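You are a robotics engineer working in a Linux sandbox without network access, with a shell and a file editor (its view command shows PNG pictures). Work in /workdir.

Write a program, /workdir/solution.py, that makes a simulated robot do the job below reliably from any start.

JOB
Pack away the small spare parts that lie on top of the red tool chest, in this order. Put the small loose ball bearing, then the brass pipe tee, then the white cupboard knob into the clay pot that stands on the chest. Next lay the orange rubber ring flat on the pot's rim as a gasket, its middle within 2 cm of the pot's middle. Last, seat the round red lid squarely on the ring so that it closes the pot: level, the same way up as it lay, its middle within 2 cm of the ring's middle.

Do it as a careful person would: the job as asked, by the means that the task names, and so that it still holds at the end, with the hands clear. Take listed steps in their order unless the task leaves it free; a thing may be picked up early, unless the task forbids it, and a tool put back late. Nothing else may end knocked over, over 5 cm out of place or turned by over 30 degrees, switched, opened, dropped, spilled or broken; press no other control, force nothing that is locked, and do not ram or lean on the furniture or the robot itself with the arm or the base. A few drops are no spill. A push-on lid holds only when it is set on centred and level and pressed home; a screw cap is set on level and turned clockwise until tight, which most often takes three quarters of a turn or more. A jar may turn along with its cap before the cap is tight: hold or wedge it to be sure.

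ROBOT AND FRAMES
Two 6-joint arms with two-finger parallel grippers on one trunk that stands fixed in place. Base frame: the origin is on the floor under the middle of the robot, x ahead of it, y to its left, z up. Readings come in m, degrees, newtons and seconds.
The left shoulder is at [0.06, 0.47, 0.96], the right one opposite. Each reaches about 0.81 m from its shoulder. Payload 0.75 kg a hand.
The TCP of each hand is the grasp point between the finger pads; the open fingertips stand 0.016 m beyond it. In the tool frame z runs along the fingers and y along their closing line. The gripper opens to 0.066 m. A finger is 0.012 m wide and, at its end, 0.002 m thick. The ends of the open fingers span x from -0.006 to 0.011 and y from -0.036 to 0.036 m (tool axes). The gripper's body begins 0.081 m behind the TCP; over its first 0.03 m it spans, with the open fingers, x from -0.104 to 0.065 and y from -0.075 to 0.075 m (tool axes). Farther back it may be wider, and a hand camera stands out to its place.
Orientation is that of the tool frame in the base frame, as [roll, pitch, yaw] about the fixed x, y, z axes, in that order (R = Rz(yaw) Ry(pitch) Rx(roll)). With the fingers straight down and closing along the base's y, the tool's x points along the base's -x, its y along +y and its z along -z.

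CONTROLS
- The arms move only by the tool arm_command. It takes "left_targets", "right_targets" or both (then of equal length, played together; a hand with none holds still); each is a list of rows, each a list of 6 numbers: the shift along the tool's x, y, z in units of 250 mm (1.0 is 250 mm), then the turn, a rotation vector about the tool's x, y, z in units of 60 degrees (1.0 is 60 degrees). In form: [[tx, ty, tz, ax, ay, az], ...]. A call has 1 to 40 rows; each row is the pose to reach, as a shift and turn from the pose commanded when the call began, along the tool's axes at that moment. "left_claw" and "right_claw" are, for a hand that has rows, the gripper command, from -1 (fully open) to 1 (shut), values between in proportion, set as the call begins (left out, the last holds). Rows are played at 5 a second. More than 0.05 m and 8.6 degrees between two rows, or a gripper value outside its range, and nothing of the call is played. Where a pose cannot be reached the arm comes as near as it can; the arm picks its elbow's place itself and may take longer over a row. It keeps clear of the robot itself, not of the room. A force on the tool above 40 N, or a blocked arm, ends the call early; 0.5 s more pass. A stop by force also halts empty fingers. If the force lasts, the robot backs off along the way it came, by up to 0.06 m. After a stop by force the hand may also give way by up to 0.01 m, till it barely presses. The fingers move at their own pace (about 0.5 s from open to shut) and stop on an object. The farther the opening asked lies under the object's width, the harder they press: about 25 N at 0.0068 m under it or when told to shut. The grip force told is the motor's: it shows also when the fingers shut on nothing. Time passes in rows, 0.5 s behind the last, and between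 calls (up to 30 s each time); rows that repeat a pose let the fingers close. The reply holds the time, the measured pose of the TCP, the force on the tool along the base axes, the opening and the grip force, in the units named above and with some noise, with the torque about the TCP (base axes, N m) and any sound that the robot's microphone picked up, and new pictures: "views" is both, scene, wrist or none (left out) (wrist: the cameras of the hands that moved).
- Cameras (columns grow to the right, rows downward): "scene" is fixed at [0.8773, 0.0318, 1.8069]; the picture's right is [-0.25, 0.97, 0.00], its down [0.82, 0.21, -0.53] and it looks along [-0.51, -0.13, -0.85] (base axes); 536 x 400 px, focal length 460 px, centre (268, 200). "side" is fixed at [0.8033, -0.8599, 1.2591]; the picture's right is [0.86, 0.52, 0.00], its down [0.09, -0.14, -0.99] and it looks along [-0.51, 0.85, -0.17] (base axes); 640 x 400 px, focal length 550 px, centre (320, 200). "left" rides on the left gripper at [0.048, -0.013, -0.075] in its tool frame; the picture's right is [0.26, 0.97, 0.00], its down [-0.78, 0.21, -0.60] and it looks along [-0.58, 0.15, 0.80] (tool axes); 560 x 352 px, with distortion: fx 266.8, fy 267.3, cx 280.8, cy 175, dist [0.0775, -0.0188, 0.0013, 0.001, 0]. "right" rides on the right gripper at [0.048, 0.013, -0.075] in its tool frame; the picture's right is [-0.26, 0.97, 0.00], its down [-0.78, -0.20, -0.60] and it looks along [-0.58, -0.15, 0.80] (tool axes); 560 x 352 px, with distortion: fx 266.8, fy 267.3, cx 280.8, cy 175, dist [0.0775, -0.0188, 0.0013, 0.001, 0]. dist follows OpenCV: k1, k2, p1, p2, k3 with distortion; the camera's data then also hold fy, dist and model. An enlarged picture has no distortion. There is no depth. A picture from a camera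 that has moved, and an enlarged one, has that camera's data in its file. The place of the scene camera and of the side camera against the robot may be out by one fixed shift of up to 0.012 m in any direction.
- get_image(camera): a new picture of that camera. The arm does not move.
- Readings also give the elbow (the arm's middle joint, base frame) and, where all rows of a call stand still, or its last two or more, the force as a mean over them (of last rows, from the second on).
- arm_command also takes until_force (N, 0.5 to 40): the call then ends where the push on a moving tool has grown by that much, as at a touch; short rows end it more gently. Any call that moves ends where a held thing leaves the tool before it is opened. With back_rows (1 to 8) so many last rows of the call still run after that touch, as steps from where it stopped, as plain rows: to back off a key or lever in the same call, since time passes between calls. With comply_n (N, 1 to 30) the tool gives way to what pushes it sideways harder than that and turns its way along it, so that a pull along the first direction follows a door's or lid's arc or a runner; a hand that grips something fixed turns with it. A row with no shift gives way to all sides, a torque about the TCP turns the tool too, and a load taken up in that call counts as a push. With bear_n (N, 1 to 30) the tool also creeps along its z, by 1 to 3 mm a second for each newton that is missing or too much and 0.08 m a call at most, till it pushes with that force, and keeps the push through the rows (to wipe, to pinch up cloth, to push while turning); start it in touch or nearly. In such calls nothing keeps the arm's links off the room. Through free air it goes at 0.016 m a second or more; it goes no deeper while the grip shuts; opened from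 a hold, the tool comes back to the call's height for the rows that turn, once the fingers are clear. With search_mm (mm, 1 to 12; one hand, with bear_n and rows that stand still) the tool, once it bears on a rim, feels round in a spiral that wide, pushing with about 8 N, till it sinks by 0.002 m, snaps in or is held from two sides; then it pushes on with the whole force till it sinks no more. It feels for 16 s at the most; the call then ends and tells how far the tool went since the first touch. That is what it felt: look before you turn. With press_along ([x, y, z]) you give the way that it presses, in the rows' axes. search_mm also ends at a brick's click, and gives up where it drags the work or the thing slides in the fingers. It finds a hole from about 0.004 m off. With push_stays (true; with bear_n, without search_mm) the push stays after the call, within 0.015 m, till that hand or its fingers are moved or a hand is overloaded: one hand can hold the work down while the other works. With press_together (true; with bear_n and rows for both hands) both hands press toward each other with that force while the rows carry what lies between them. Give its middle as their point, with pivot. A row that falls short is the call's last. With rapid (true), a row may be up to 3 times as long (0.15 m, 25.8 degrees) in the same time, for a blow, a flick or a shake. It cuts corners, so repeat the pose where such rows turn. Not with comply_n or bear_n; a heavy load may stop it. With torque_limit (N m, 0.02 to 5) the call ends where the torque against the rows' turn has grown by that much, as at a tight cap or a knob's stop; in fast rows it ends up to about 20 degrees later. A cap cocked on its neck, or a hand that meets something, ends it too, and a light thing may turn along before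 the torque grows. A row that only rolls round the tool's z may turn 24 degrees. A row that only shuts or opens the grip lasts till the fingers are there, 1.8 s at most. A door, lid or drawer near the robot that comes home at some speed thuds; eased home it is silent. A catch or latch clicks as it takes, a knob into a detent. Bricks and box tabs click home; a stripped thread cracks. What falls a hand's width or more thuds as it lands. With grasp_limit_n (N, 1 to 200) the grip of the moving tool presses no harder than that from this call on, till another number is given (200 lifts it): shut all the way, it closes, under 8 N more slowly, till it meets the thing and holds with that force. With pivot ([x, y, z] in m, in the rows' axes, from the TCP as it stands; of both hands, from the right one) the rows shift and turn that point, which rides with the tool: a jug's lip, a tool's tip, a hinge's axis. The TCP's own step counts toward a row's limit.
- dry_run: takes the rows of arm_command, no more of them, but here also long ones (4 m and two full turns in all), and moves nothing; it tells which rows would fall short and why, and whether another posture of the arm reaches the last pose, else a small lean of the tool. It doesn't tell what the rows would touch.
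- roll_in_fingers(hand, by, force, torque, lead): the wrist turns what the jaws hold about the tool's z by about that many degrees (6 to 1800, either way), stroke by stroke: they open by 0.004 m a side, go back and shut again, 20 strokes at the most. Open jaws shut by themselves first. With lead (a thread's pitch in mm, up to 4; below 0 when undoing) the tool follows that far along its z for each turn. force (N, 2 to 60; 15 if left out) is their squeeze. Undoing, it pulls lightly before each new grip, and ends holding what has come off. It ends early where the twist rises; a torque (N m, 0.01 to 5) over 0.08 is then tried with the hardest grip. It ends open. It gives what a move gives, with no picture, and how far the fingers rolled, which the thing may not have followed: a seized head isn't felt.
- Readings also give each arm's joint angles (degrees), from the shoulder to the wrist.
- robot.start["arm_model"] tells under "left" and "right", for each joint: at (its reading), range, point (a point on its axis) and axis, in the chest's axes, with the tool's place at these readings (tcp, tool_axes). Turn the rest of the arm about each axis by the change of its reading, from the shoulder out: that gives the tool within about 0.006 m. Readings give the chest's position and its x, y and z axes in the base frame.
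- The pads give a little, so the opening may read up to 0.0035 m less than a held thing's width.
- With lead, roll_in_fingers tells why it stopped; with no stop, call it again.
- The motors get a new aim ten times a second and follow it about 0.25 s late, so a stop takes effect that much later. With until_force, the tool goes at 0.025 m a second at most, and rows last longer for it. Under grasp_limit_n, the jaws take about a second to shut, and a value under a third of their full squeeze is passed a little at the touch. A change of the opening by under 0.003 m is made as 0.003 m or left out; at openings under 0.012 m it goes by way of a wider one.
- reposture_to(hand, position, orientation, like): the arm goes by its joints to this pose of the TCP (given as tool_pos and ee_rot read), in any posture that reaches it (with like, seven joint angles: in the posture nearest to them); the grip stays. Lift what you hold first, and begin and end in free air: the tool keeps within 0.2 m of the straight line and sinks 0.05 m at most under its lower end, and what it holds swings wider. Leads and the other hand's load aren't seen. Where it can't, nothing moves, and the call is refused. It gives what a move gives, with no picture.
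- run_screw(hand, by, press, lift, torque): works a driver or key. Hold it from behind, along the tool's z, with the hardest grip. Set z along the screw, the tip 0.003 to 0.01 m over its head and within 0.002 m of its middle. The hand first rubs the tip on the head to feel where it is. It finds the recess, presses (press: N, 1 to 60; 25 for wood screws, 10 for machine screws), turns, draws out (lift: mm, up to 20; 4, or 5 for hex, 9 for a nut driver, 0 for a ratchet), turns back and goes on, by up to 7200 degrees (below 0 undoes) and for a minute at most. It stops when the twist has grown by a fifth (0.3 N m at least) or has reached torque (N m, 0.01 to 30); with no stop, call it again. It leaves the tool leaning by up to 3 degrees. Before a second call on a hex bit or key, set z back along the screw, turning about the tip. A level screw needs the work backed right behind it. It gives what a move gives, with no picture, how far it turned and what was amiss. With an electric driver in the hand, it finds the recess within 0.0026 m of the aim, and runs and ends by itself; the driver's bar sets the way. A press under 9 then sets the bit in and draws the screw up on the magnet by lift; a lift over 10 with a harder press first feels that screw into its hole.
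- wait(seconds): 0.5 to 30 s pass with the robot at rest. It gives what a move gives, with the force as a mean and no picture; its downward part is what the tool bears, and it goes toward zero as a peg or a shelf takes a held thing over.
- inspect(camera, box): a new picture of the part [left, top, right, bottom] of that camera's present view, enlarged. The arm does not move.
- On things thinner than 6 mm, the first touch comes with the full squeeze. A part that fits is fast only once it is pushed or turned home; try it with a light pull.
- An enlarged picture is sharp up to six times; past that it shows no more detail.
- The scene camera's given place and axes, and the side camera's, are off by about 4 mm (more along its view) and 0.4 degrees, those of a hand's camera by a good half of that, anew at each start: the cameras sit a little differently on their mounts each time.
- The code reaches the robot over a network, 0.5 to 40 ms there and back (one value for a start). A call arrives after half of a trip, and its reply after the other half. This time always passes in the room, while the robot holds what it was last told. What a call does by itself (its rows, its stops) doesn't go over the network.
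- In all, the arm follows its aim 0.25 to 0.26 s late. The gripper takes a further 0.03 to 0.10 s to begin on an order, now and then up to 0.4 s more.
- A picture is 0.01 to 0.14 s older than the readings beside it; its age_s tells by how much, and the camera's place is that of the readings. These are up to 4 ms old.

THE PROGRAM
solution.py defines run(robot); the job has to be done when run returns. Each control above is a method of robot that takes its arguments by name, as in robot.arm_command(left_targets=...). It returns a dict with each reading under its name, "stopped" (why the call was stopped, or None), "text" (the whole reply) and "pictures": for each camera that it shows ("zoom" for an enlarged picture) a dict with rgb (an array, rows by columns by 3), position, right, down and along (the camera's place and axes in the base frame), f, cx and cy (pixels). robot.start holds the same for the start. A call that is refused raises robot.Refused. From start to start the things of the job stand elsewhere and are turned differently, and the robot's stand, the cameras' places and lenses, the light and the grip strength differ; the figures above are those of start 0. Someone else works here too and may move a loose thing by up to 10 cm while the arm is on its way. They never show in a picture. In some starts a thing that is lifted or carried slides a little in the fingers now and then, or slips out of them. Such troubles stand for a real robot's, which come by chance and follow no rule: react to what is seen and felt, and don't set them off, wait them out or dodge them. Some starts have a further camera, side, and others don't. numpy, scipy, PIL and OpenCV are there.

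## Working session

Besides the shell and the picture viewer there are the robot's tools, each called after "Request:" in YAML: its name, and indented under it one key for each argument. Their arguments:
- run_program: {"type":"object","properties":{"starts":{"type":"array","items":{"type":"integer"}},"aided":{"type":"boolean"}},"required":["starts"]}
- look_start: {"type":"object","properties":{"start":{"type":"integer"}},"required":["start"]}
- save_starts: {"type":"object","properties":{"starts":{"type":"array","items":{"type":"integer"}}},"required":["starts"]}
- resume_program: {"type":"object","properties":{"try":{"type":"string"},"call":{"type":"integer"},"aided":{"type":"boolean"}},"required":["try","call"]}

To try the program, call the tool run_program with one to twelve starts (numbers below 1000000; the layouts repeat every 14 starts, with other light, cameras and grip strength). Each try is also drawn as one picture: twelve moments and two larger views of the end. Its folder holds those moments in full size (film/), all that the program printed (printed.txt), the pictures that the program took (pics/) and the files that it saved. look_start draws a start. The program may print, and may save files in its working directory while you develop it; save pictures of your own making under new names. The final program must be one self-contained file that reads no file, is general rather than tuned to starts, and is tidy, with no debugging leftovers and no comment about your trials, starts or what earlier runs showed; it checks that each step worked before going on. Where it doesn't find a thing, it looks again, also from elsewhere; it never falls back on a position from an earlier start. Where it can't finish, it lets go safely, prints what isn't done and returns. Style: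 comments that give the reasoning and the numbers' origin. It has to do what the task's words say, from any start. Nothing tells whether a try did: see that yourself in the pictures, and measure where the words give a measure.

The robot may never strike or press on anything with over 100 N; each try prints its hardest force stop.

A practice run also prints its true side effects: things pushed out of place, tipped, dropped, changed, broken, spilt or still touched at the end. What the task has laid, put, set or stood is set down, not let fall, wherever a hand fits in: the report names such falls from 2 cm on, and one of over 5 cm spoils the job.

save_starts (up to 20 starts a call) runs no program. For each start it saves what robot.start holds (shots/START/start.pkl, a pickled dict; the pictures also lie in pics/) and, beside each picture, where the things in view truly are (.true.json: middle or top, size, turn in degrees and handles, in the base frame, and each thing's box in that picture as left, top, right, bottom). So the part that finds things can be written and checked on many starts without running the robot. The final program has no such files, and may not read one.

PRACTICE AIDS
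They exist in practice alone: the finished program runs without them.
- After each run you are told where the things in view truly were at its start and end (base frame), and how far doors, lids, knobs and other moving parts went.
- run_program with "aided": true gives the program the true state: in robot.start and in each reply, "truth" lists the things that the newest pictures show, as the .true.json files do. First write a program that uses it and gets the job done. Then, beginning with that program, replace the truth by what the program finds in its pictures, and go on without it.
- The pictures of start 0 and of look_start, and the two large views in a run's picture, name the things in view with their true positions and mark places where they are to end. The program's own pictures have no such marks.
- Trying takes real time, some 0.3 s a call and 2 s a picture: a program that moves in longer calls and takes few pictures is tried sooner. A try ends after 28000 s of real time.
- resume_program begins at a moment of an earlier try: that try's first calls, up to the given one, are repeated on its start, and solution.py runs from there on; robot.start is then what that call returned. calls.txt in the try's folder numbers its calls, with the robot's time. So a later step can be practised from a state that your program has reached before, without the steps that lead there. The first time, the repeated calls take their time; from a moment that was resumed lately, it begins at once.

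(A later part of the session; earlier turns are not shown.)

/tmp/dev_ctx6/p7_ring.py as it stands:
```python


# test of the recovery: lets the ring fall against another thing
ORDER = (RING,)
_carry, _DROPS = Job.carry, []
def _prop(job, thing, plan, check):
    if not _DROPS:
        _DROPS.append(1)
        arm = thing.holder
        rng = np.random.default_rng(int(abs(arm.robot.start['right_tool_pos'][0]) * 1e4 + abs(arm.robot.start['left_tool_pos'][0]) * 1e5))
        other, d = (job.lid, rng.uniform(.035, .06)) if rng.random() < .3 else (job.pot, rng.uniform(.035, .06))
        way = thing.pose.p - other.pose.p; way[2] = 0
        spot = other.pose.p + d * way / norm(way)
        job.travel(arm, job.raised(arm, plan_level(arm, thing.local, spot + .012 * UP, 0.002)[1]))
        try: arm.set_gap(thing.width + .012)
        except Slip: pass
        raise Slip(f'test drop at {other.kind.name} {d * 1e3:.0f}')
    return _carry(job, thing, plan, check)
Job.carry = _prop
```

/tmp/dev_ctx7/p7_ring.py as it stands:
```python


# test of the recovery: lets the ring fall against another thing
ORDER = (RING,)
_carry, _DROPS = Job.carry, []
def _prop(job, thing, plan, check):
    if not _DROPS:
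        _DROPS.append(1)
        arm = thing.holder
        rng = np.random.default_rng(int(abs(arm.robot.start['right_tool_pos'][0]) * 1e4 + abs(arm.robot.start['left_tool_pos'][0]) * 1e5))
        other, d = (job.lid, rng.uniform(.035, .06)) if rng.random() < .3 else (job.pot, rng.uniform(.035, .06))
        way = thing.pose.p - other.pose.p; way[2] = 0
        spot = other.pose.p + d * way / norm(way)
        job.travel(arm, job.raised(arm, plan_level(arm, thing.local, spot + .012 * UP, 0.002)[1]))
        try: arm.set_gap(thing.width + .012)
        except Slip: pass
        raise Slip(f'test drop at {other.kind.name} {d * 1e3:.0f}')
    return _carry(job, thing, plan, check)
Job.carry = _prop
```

```bash
cd /workdir && cat dev/p5_job.py | tail -n +341; cat dev/p7_ring.py
```

```text
                    break
        if not (self.world.mat or any(self.world.find_mat(self.look()) for _ in range(3))):
            raise GiveUp("the chest's top is not in view")
        self.locate(list(self.things.values()))

    def close_on(self, thing, grip):
        """Go down to a thing, watching it on the way, and shut the fingers on it."""
        arm, planned, posture = grip.arm, thing.pose, thing.kind
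        # A part may lean in a way that no posture fits. After two failures in one place it is
        # taken where it seems to be; a miss at least lays it flat.
        blind = (thing not in (self.pot, self.ring, self.lid)
                 and sum(norm(old(TIP) - planned.p) < 0.04 for old in self.tried) >= 2)
        grip.rough |= blind
        self.tried.append(planned * grip.local)

        def goal(back=0.0):
            return drawn_back(arm, thing.pose * grip.local, back)

        def check(view):
            """Someone may have moved it meanwhile; then this view is the first to search."""
            if blind:
                self.world.track(view)
                return
            if thing not in self.learn(view):
                self.forget(thing)
                if not (self.find(view, thing) or self.find(self.zoom(thing.last, 0.11), thing)):
                    raise Trouble("it is not seen where it was")
            if thing.kind is not posture or not alike(thing.pose, planned, 0.02, 15 * DEG):
                raise Trouble("it lies otherwise than the grip was planned for")

        check(self.travel(arm, hover(arm, goal()), FULL_GAP, look=True))
        if arm.tool(TIP)[2] > goal(0.06)(TIP)[2]:
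            check(arm.line(goal(0.05), BRISK, look=True))
        check(arm.line(goal(0.028), SLOW, gap=grip.opening, look=True))
        arm.arrive(goal(0.012), SLOW)
        if thing.kind is RING and not thing.on_pot:
            # Its wall is 3 mm high, so the tips have to be right down on the mat.
            arm.bear_down(goal(), SLOW)
        else:
            arm.sink_to(goal(), SLOW)
        if arm.tool(TIP)[2] - goal()(TIP)[2] > 0.005:
            self.forget(thing)
            raise Trouble("the fingers do not get down beside it")
        arm.set_gap(0)
        # The pads give, so the gap reads up to 3.5 mm less than the width. No part is thinner
        # than 10 mm or longer than 40 mm.
        least, most = (0.006, 0.04) if grip.rough else (grip.width - 0.005, grip.width + 0.003)
        if not least < arm.gap < most:
            arm.set_gap(grip.opening)
            self.forget(thing)
            raise Trouble("the fingers missed it")

    def make_room(self, thing):
        """Look closely at a thing that no hand gets at; from afar its posture may have been
        mistaken. If the bare pot is what is in the way, slide that aside."""
        self.forget(thing)
        if not self.find(self.peer(thing.last), thing) or self.choose_grip(thing):
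            return
        slide = None if self.ring.on_pot else self.choose_slide(thing)
        if slide is None:
            return
        grip, shift = slide
        arm = grip.arm
        self.close_on(self.pot, grip)
        try:
            arm.line(arm.tool.shifted(shift), SLOW, touching=True)
        finally:
            arm.set_gap(grip.opening)
        self.pot.lay(self.pot.pose.p + shift)
        self.expect(self.pot, [self.rise(arm, look=True)])

    def walk_down(self, thing, arm, tools):
        """Lay a ring flat that stands on edge, as one lowers a ladder: the fingers straddle its
        top, the inner one pushes it off the pot, and it leans on the outer one on its way down."""
        planned = thing.pose.p
        self.learn(self.travel(arm, hover(arm, tools[0]), FULL_GAP, look=True))
        self.learn(arm.line(drawn_back(arm, tools[0], 0.02), SLOW, gap=FORK, look=True))
        shift = (thing.pose.p - planned) * [1, 1, 0]
        thing.forget()
        arm.sink_to(tools[0].shifted(shift), SLOW)
        for tool in tools[1:]:
            arm.line(tool.shifted(shift), SLOW, touching=True)
        self.rise(arm)

    def pick(self, thing):
        grip = self.choose_grip(thing)
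        if grip is None:
            self.make_room(thing)
            raise Trouble("no arm could get at it")
        self.close_on(thing, grip)
        arm, beside_pot = grip.arm, self.pot.rest is not None and not thing.on_pot
        # Closing has drawn the thing onto the hand's middle plane, and may have turned it.
        held = arm.tool.inverse() * thing.pose
        held.p[1] = grip.local.inverse().p[1]
        if thing.kind.wobble:
            held, thing.kind = held * thing.kind.settled, thing.postures[0]
        thing.put(held, spread_about(TIP, held.p, (1.5, 0.7, 1.5), 20 if grip.rough else 4),
                  spread_about(TIP, held.p, (2, 0.3, 2), 4), arm)
        thing.width = arm.gap + 0.001 if grip.rough else grip.width
        if beside_pot:
            self.draw_out(thing)
        self.learn(self.rise(arm, look=True))
        self.check_hold(thing)
        self.tried.pop()

    def draw_out(self, thing):
        """Lifted straight from under the pot's rim, a held thing would push the pot along."""
        arm = thing.holder
        nearest = min((arm.tool(thing.load) - self.pot.pose.p) * [1, 1, 0], key=norm)
        short = POT_RIM + 0.003 - norm(nearest)
        goal = arm.tool.shifted(short * nearest / norm(nearest) + 0.012 * UP)
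        if short > 0.003 and arm.reaches(goal):
            arm.line(goal, SLOW)

    def check_hold(self, thing):
        if thing is not self.lid and thing.holder.gap < 0.3 * thing.width:
            raise Slip("the fingers have shut on nothing")

    def carry(self, thing, plan, check):
        """Take a held thing to above the tool's pose that plan() gives, and plan anew if it has
        slid in the fingers meanwhile. Gives that pose; None if there is none within reach."""
        arm = thing.holder
        for _ in range(3):
            held, tool = thing.local, plan()
            if tool is None:
                break
            check(self.travel(arm, self.raised(arm, tool), look=True))
            if alike(held, thing.local, 0.003, 5 * DEG):
                break
        return tool

    def put_in_pot(self, thing):
        """Lower a part as far as the fingers fit, and let go. False if the arm can't reach."""
        arm, pot, planned = thing.holder, self.pot, self.pot.pose.p
        gap = max(thing.width, arm.gap) + 0.004
        # The parts already in the pot could lie on top of each other.
        lowest = TOP + POT_FLOOR + MM * sum(part.postures[0].posts[-1][3] for part in self.packed)
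        posts = self.posts(thing, at_pot=True)

        def goal(height):
            return lifted(arm, tool.shifted(pot.pose.p - planned), height)

        def check(view):
            self.check_hold(thing)
            self.expect(pot, (look() for look in (lambda: view, self.zoom_on_pot)))

        tool = self.carry(thing, lambda: plan_drop(arm, thing.load, gap, planned, lowest, posts),
                          check)
        if tool is None:
            return False
        # This much higher the load is 8 mm clear of the rim.
        outside = TOP + POT_HEIGHT + 0.008 - tool(thing.load)[:, 2].min()
        for height in (outside, outside / 2):
            check(arm.line(goal(height), SLOW, look=True))
        arm.line(goal(0), SLOW, touching=True)
        self.check_hold(thing)
        arm.set_gap(gap)
        thing.forget()
        arm.line(goal(outside / 2), SLOW)
        # It may have slid under another part. Let go below the rim, it is inside all the same,
        # unless a search of the mat finds it.
        if self.is_in_pot(thing) or self.locate([thing]):
            self.packed.append(thing)
        return True

    def lay_down(self, thing, seat, bases=()):
        """Set the held thing down level with its foot at seat(), on the mat or on the bases.
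        False if the arm can't reach."""
        arm, opening = thing.holder, thing.width + 0.009
        posts = self.posts(thing, at_pot=bool(bases))

        def plan():
            return plan_level(arm, thing.local, seat(), 0.002,
                              lambda tool: crowding(arm, tool, opening, posts))[1]

        def goal(height):
            return Pose(seat() + height * UP - tool.R @ thing.local.p, tool.R)

        def check(view):
            self.learn(view)
            if bases:
                self.learn(self.zoom_on_pot())
            self.check_hold(thing)
            if self.lost(bases):
                raise Trouble("its seat is not where it was")

        tool = self.carry(thing, plan, check)
        if tool is None:
            return False
        check(arm.line(goal(0.012), SLOW, look=True))
        for tries_left in (2, 1, 0):
            arm.arrive(goal(0.007), SLOW)
            # Aiming 3 mm low makes a sure touch of no more than 1.5 N.
            check(arm.line(goal(-0.003), SLOW, look=True, touching=True))
            off = thing.pose.p - seat()
            if not (bases and tries_left) or (norm(off[:2]) < 0.002 and off[2] < 0.004):
                break
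            arm.line(arm.tool.shifted(0.008 * UP), SLOW)
        pose = thing.pose
        arm.set_gap(opening)
        thing.lay(np.append(pose.p[:2], seat()[2]), np.arctan2(pose.R[1, 0], pose.R[0, 0]), 2)
        self.rise(arm)
        self.learn(arm.set_gap(FULL_GAP, look=True))
        return True

    def set_aside(self, thing):
        """Put the held thing on the mat; if possible, where the arm nearest the pot can take it."""
        taker = min(self.arms, key=self.lean_at_pot) if self.pot.rest else thing.holder
        spots = self.free_spots(thing, {taker, thing.holder})[:80:2]
        handy = (spot for spot in spots
                 if plan_grip([taker], thing.kind, Pose(spot, thing.pose.R), self.posts(thing)))
        if not any(self.lay_down(thing, lambda: spot) for spot in chain(handy, spots)):
            raise Trouble("there is no spot to put it down")

    def let_go(self, thing):
        """The last resort: lower the held thing where it is until it rests, and open."""
        arm = thing.holder
        height = arm.tool(thing.load)[:, 2].min() - TOP
        for _ in range(int(height / 0.005) + 1):
            goal = arm.tool.shifted(-0.005 * UP)
            arm.line(goal, SLOW, touching=True)
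            if (arm.tool.p - goal.p)[2] > 0.004:
                break
        arm.set_gap(thing.width + 0.009)
        thing.forget()

    def is_seated(self, thing):
        """The task allows 20 mm. Beyond 5 mm the lid leaves a gap, which is worth a few more
        attempts; the ring can't be taken up from the rim unless it overhangs by 12 mm."""
        strict = thing is self.lid and self.attempts[thing] < 6
        return self.offset_on_pot(thing) < (0.005 if strict else 0.014)

    def advance(self, thing):
        """One attempt at getting a thing to its place."""
        for other in map(self.held_by, self.arms):
            if other not in (None, thing):
                self.set_aside(other)
        if self.is_in_pot(thing):
            self.packed.append(thing)
            return
        unseen = self.locate([thing, self.pot])
        if unseen and self.locate(unseen):
            raise GiveUp(f"no view shows the {unseen[0].kind.name}")
        if thing is not self.to_do()[0]:
            return
        if thing.on_pot and self.is_seated(thing):
            self.packed.append(thing)
            return
        if not thing.holder:
            # A lid that has slipped may have struck the ring on its way.
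            if thing is self.lid and not thing.on_pot and not self.is_seated(self.ring):
                self.packed.remove(self.ring)
                return
            walk = self.choose_walk(thing)
            if walk:
                self.walk_down(thing, *walk)
                return
            self.pick(thing)
        leans = [self.lean_at_pot(arm) for arm in self.arms]
        if self.lean_at_pot(thing.holder) <= max(MOST_LEAN, min(leans)):
            if thing in (self.ring, self.lid):
                bases = [self.pot, self.ring] if thing is self.lid else [self.pot]
                if self.lay_down(thing, lambda: self.seat_of(thing), bases):
                    return
            elif self.put_in_pot(thing):
                return
        self.set_aside(thing)

    def to_do(self):
        return [self.things[kind] for kind in ORDER if self.things[kind] not in self.packed]

    def attempt(self, label, step, *arguments):
        """Run a step; if it fails, say why and get the hands clear."""
        try:
            step(*arguments)
            return True
        except (Trouble, self.robot.Refused) as trouble:
            print(f"{label}: {trouble}")
            if isinstance(trouble, Slip):
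                for thing in filter(None, map(self.held_by, self.arms)):
                    thing.forget()
        if step != self.rise:
            for arm in self.arms:
                self.attempt("lifting clear", self.rise, arm)
        return False

    def work(self):
        if not any(self.attempt("preparing", self.prepare) for _ in range(3)):
            raise GiveUp("the arms do not get to their starting places")
        while self.to_do():
            thing = self.to_do()[0]
            self.attempts[thing] += 1
            if self.attempts[thing] > ATTEMPTS:
                raise GiveUp(f"the {thing.kind.name} could not be put in its place")
            self.attempt(thing.kind.name, self.advance, thing)

    def finish(self):
        """Set down what is still held, and take both hands away from the chest."""
        for arm in self.arms:
            for step in (self.set_aside, self.set_aside, self.let_go):
                if self.held_by(arm):
                    self.attempt("putting down", step, self.held_by(arm))
            any(self.attempt("parking", self.stand_back, arm) for _ in range(3))


def run(robot):
    job = Job(robot)
    try:
        job.work()
    except GiveUp as reason:
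        print(f"Stopping: {reason}.")
    finally:
        job.finish()
    if job.to_do():
        print("Not in place:", ", ".join(thing.kind.name for thing in job.to_do()))
    else:
        print("The three parts are in the pot, and ring and lid close it.")


# test of the recovery: lets the ring fall against the pot
ORDER = (RING,)
ATTEMPTS = 24
_carry, _DROPS = Job.carry, []
def _prop(job, thing, plan, check):
    import sys
    if len(_DROPS) < 4 and sys._getframe(1).f_locals.get('bases'):
        _DROPS.append(1)
        arm = thing.holder
        rng = np.random.default_rng(len(_DROPS) + int(abs(arm.robot.start['right_tool_pos'][0]) * 1e4 + abs(arm.robot.start['left_tool_pos'][0]) * 1e5))
        d = rng.uniform(.054, .063)
        way = thing.pose.p - job.pot.pose.p; way[2] = 0
        spot = job.pot.pose.p + d * turn_z(rng.uniform(-50, 50) * DEG) @ way / norm(way)
        tool = plan_level(arm, thing.local, spot + .09 * UP, 0.002)[1]
        if tool:
            job.travel(arm, job.raised(arm, tool))
            try: arm.set_gap(thing.width + .012)
            except Slip: pass
            raise Slip(f'test drop {d * 1e3:.0f}')
    return _carry(job, thing, plan, check)
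Job.carry = _prop
_walk = Job.walk_down
def _say(job, thing, *a):
    own = thing.pose * thing.kind.settled
    print(f'walk at call {len(globals().get("_LOG", []))}: tilt {np.degrees(np.arccos(own.R[2, 2])):.0f} r {norm((own.p - job.pot.pose.p)[:2]) * 1e3:.0f}')
    _walk(job, thing, *a)
Job.walk_down = _say
```

Request:
run_program:
  starts: [321,319,320]
  aided: true

```text
start 321: the program ran to its end; ended at 2092 s after 225 calls; force stops 0; side effects: cupboard knob is still touched; picture: runs/026_start321/film.png
truly, at the start (base frame, m): ball bearing middle [0.458, -0.024, 0.903], turned 13.0 degrees; clay pot middle [0.427, 0.072, 0.934], turned 9.0 degrees; pipe tee middle [0.452, -0.082, 0.907], turned 169.0 degrees; cupboard knob middle [0.344, 0.098, 0.91], turned -123.0 degrees; rubber jar ring middle [0.484, 0.331, 0.899], turned 34.0 degrees; spare jar lid middle [0.332, 0.274, 0.903], turned -15.0 degrees; tool chest spanners drawer middle [0.453, 0.07, 0.817], slid to 0.0 (shut 0.0, open 0.304); bearing block middle [0.39, -0.139, 0.935], turned -98.0 degrees
truly, at the end (base frame, m): ball bearing middle [0.458, -0.024, 0.903], turned 13.0 degrees; clay pot middle [0.427, 0.073, 0.934], turned 9.0 degrees; pipe tee middle [0.452, -0.082, 0.907], turned 169.0 degrees; cupboard knob middle [0.1, 0.026, 0.157], turned -15.0 degrees; rubber jar ring middle [0.427, 0.074, 0.971], turned 95.0 degrees; spare jar lid middle [0.332, 0.274, 0.903], turned -15.0 degrees
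truly, parts that move: tool chest spanners drawer slides from 0 (shut) to 304 (open) mm: 0 at the start, 0 to 0 on the way, 0 at the end; tool chest sockets drawer slides from 0 (shut) to 304 (open) mm: 0 at the start, 0 to 0 on the way, 0 at the end; tool chest drivers drawer slides from 0 (shut) to 304 (open) mm: 0 at the start, 0 to 0 on the way, 0 at the end
rubber ring: test drop 60
rubber ring: test drop 59
rubber ring: it lies otherwise than the grip was planned for
walk at call 38: tilt 76 r 46
rubber ring: test drop 57
rubber ring: it lies otherwise than the grip was planned for
walk at call 81: tilt 75 r 58
rubber ring: test drop 59
rubber ring: it is not seen where it was
rubber ring: it lies otherwise than the grip was planned for
The three parts are in the pot, and ring and lid close it.
calls 226 real 5090 cpu 1720

start 319: the program ran to its end; ended at 267 s after 84 calls; force stops 0; side effects: none; picture: runs/026_start319/film.png
truly, at the start (base frame, m): ball bearing middle [0.334, 0.008, 0.903], turned -5.0 degrees; clay pot middle [0.433, 0.047, 0.934], turned -92.0 degrees; pipe tee middle [0.464, -0.069, 0.907], turned 37.0 degrees; cupboard knob middle [0.37, -0.059, 0.91], turned 93.0 degrees; rubber jar ring middle [0.601, 0.089, 0.899], turned 76.0 degrees; spare jar lid middle [0.387, 0.255, 0.903], turned 14.0 degrees; bearing block middle [0.448, -0.22, 0.935], turned -98.0 degrees; tool chest spanners drawer middle [0.453, 0.02, 0.817], slid to 0.0 (shut 0.0, open 0.304)
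truly, at the end (base frame, m): ball bearing middle [0.334, 0.008, 0.903], turned -5.0 degrees; clay pot middle [0.436, 0.04, 0.934], turned -100.0 degrees; pipe tee middle [0.464, -0.071, 0.907], turned 39.0 degrees; cupboard knob middle [0.37, -0.059, 0.91], turned 93.0 degrees; rubber jar ring middle [0.437, 0.039, 0.971], turned -49.0 degrees; spare jar lid middle [0.387, 0.255, 0.903], turned 14.0 degrees
truly, parts that move: tool chest spanners drawer slides from 0 (shut) to 304 (open) mm: 0 at the start, 0 to 0 on the way, 0 at the end
rubber ring: test drop 56
rubber ring: test drop 57
rubber ring: test drop 62
rubber ring: it lies otherwise than the grip was planned for
walk at call 52: tilt 100 r 50
The three parts are in the pot, and ring and lid close it.
calls 85 real 528 cpu 106

start 320: the program ran to its end; ended at 1260 s after 169 calls; force stops 0; side effects: none; picture: runs/026_start320/film.png
truly, at the start (base frame, m): ball bearing middle [0.311, 0.011, 0.903], turned -130.0 degrees; clay pot middle [0.394, 0.135, 0.934], turned 98.0 degrees; pipe tee middle [0.488, 0.027, 0.907], turned -124.0 degrees; cupboard knob middle [0.381, 0.025, 0.91], turned -160.0 degrees; rubber jar ring middle [0.636, 0.211, 0.899], turned -73.0 degrees; spare jar lid middle [0.5, 0.191, 0.903], turned 10.0 degrees; tool chest spanners drawer middle [0.453, 0.12, 0.817], slid to 0.0 (shut 0.0, open 0.304); bearing block middle [0.469, -0.12, 0.935], turned -98.0 degrees
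truly, at the end (base frame, m): ball bearing middle [0.311, 0.011, 0.903], turned -130.0 degrees; clay pot middle [0.393, 0.134, 0.934], turned 99.0 degrees; pipe tee middle [0.488, 0.027, 0.907], turned -124.0 degrees; cupboard knob middle [0.381, 0.025, 0.91], turned -160.0 degrees; rubber jar ring middle [0.377, 0.17, 0.938], turned 99.0 degrees; spare jar lid middle [0.499, 0.191, 0.903], turned 9.0 degrees
truly, parts that move: tool chest spanners drawer slides from 0 (shut) to 304 (open) mm: 0 at the start, 0 to 0 on the way, 0 at the end; tool chest sockets drawer slides from 0 (shut) to 304 (open) mm: 0 at the start, 0 to 0 on the way, 0 at the end; tool chest drivers drawer slides from 0 (shut) to 304 (open) mm: 0 at the start, 0 to 0 on the way, 0 at the end
rubber ring: test drop 59
walk at call 20: tilt 72 r 52
rubber ring: test drop 58
walk at call 41: tilt 71 r 53
walk at call 49: tilt 71 r 53
walk at call 57: tilt 71 r 53
walk at call 65: tilt 71 r 53
walk at call 73: tilt 72 r 51
rubber ring: test drop 56
Stopping: no view shows the rubber ring.
Not in place: rubber ring
calls 170 real 2756 cpu 902
```

```bash
cd /workdir && cat dev/truth.py && python3 dev/truth.py 026_start321 knob | head -60
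```

```text
"""truth.py RUN name [first last]: how a thing's true pose changed"""
import pickle,glob,sys
L=pickle.load(open(glob.glob(f'runs/{sys.argv[1]}')[0]+'/log.pkl','rb')); lo,hi=map(int,sys.argv[3:5]) if len(sys.argv)>3 else (0,9999); last=None; out=[]
for i,(n,k,r) in enumerate(L):
    if isinstance(r,dict) and lo<=i<=hi:
        for t in r.get('truth',[]):
            if sys.argv[2] in t['name']:
                s=f"({t['centre'][0]*1e3:.0f} {t['centre'][1]*1e3:.0f} {t['centre'][2]*1e3-898:.0f}) y{t['yaw']:.0f} t{t['tilt']}"
                if s!=last: out.append(f'{i}:{s}')
                last=s
print(' | '.join(out))
0:(344 98 12) y-123 t0 | 98:(344 97 12) y-123 t0 | 206:(100 26 -741) y-15 t45
```

View /workdir/runs/026_start321/film.png

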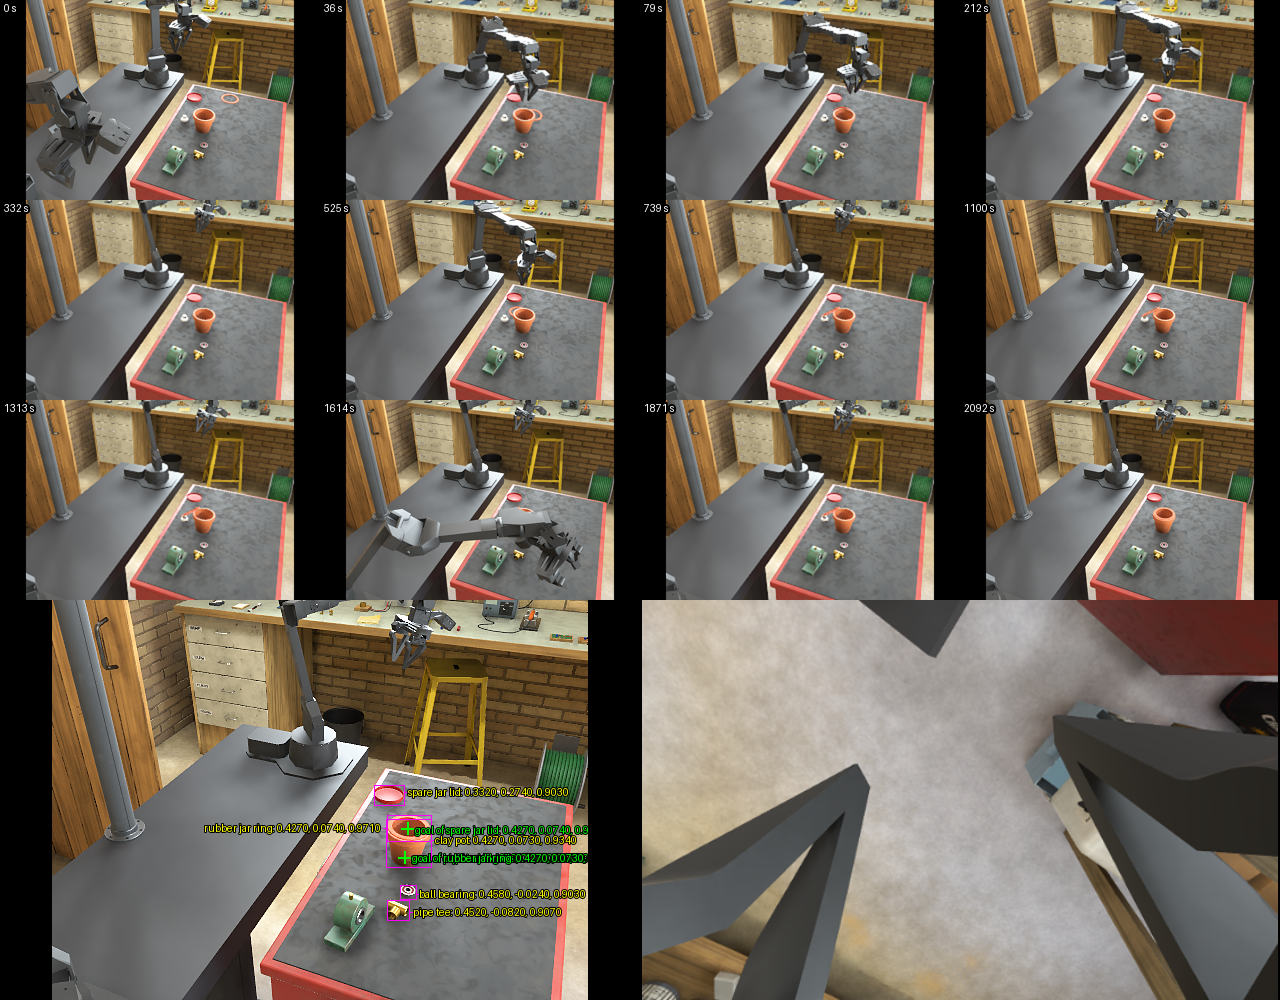

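View /workdir/runs/026_start320/film.png

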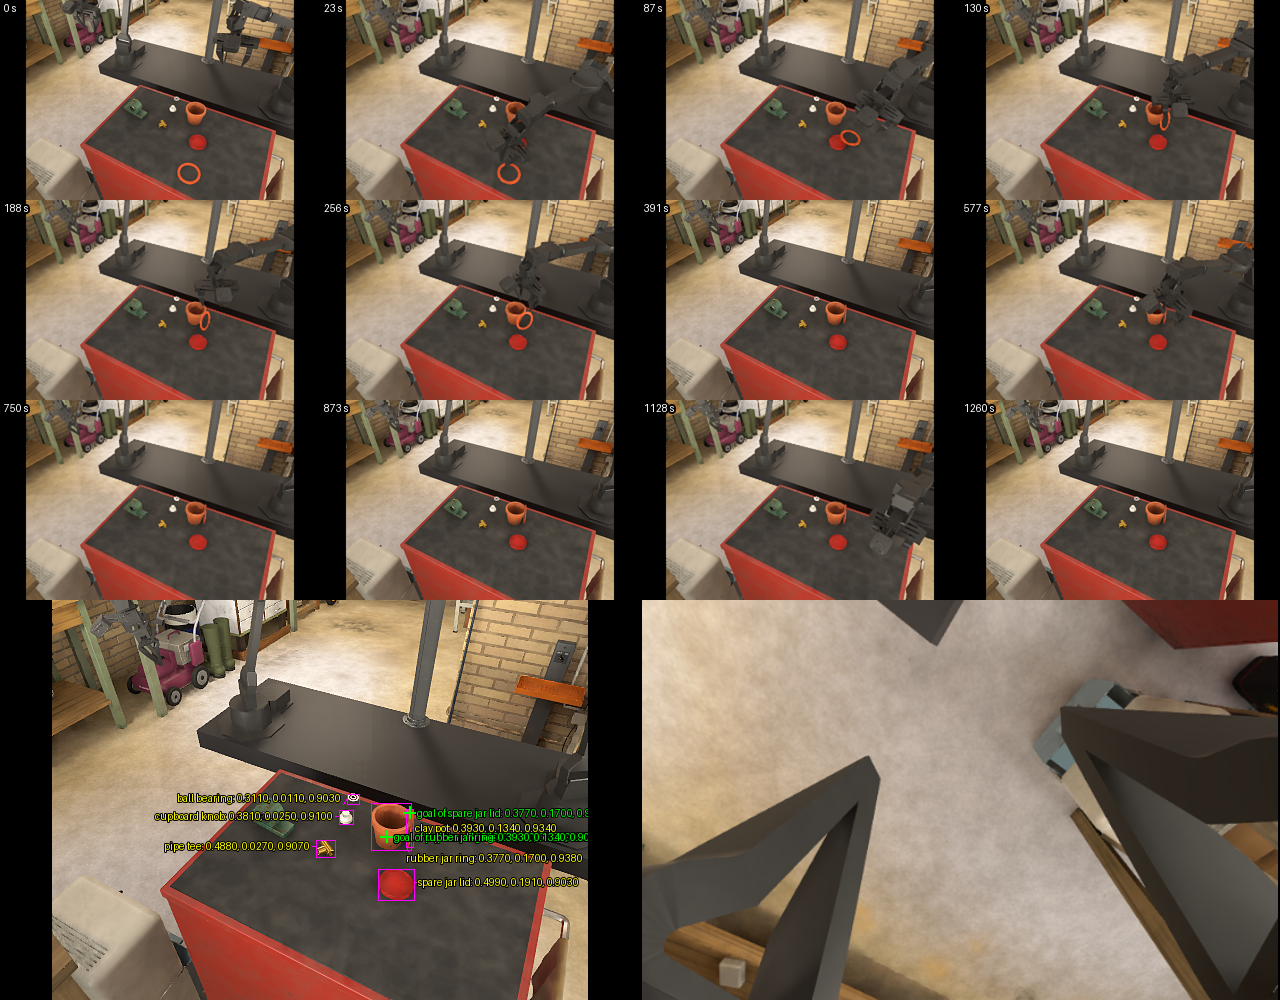

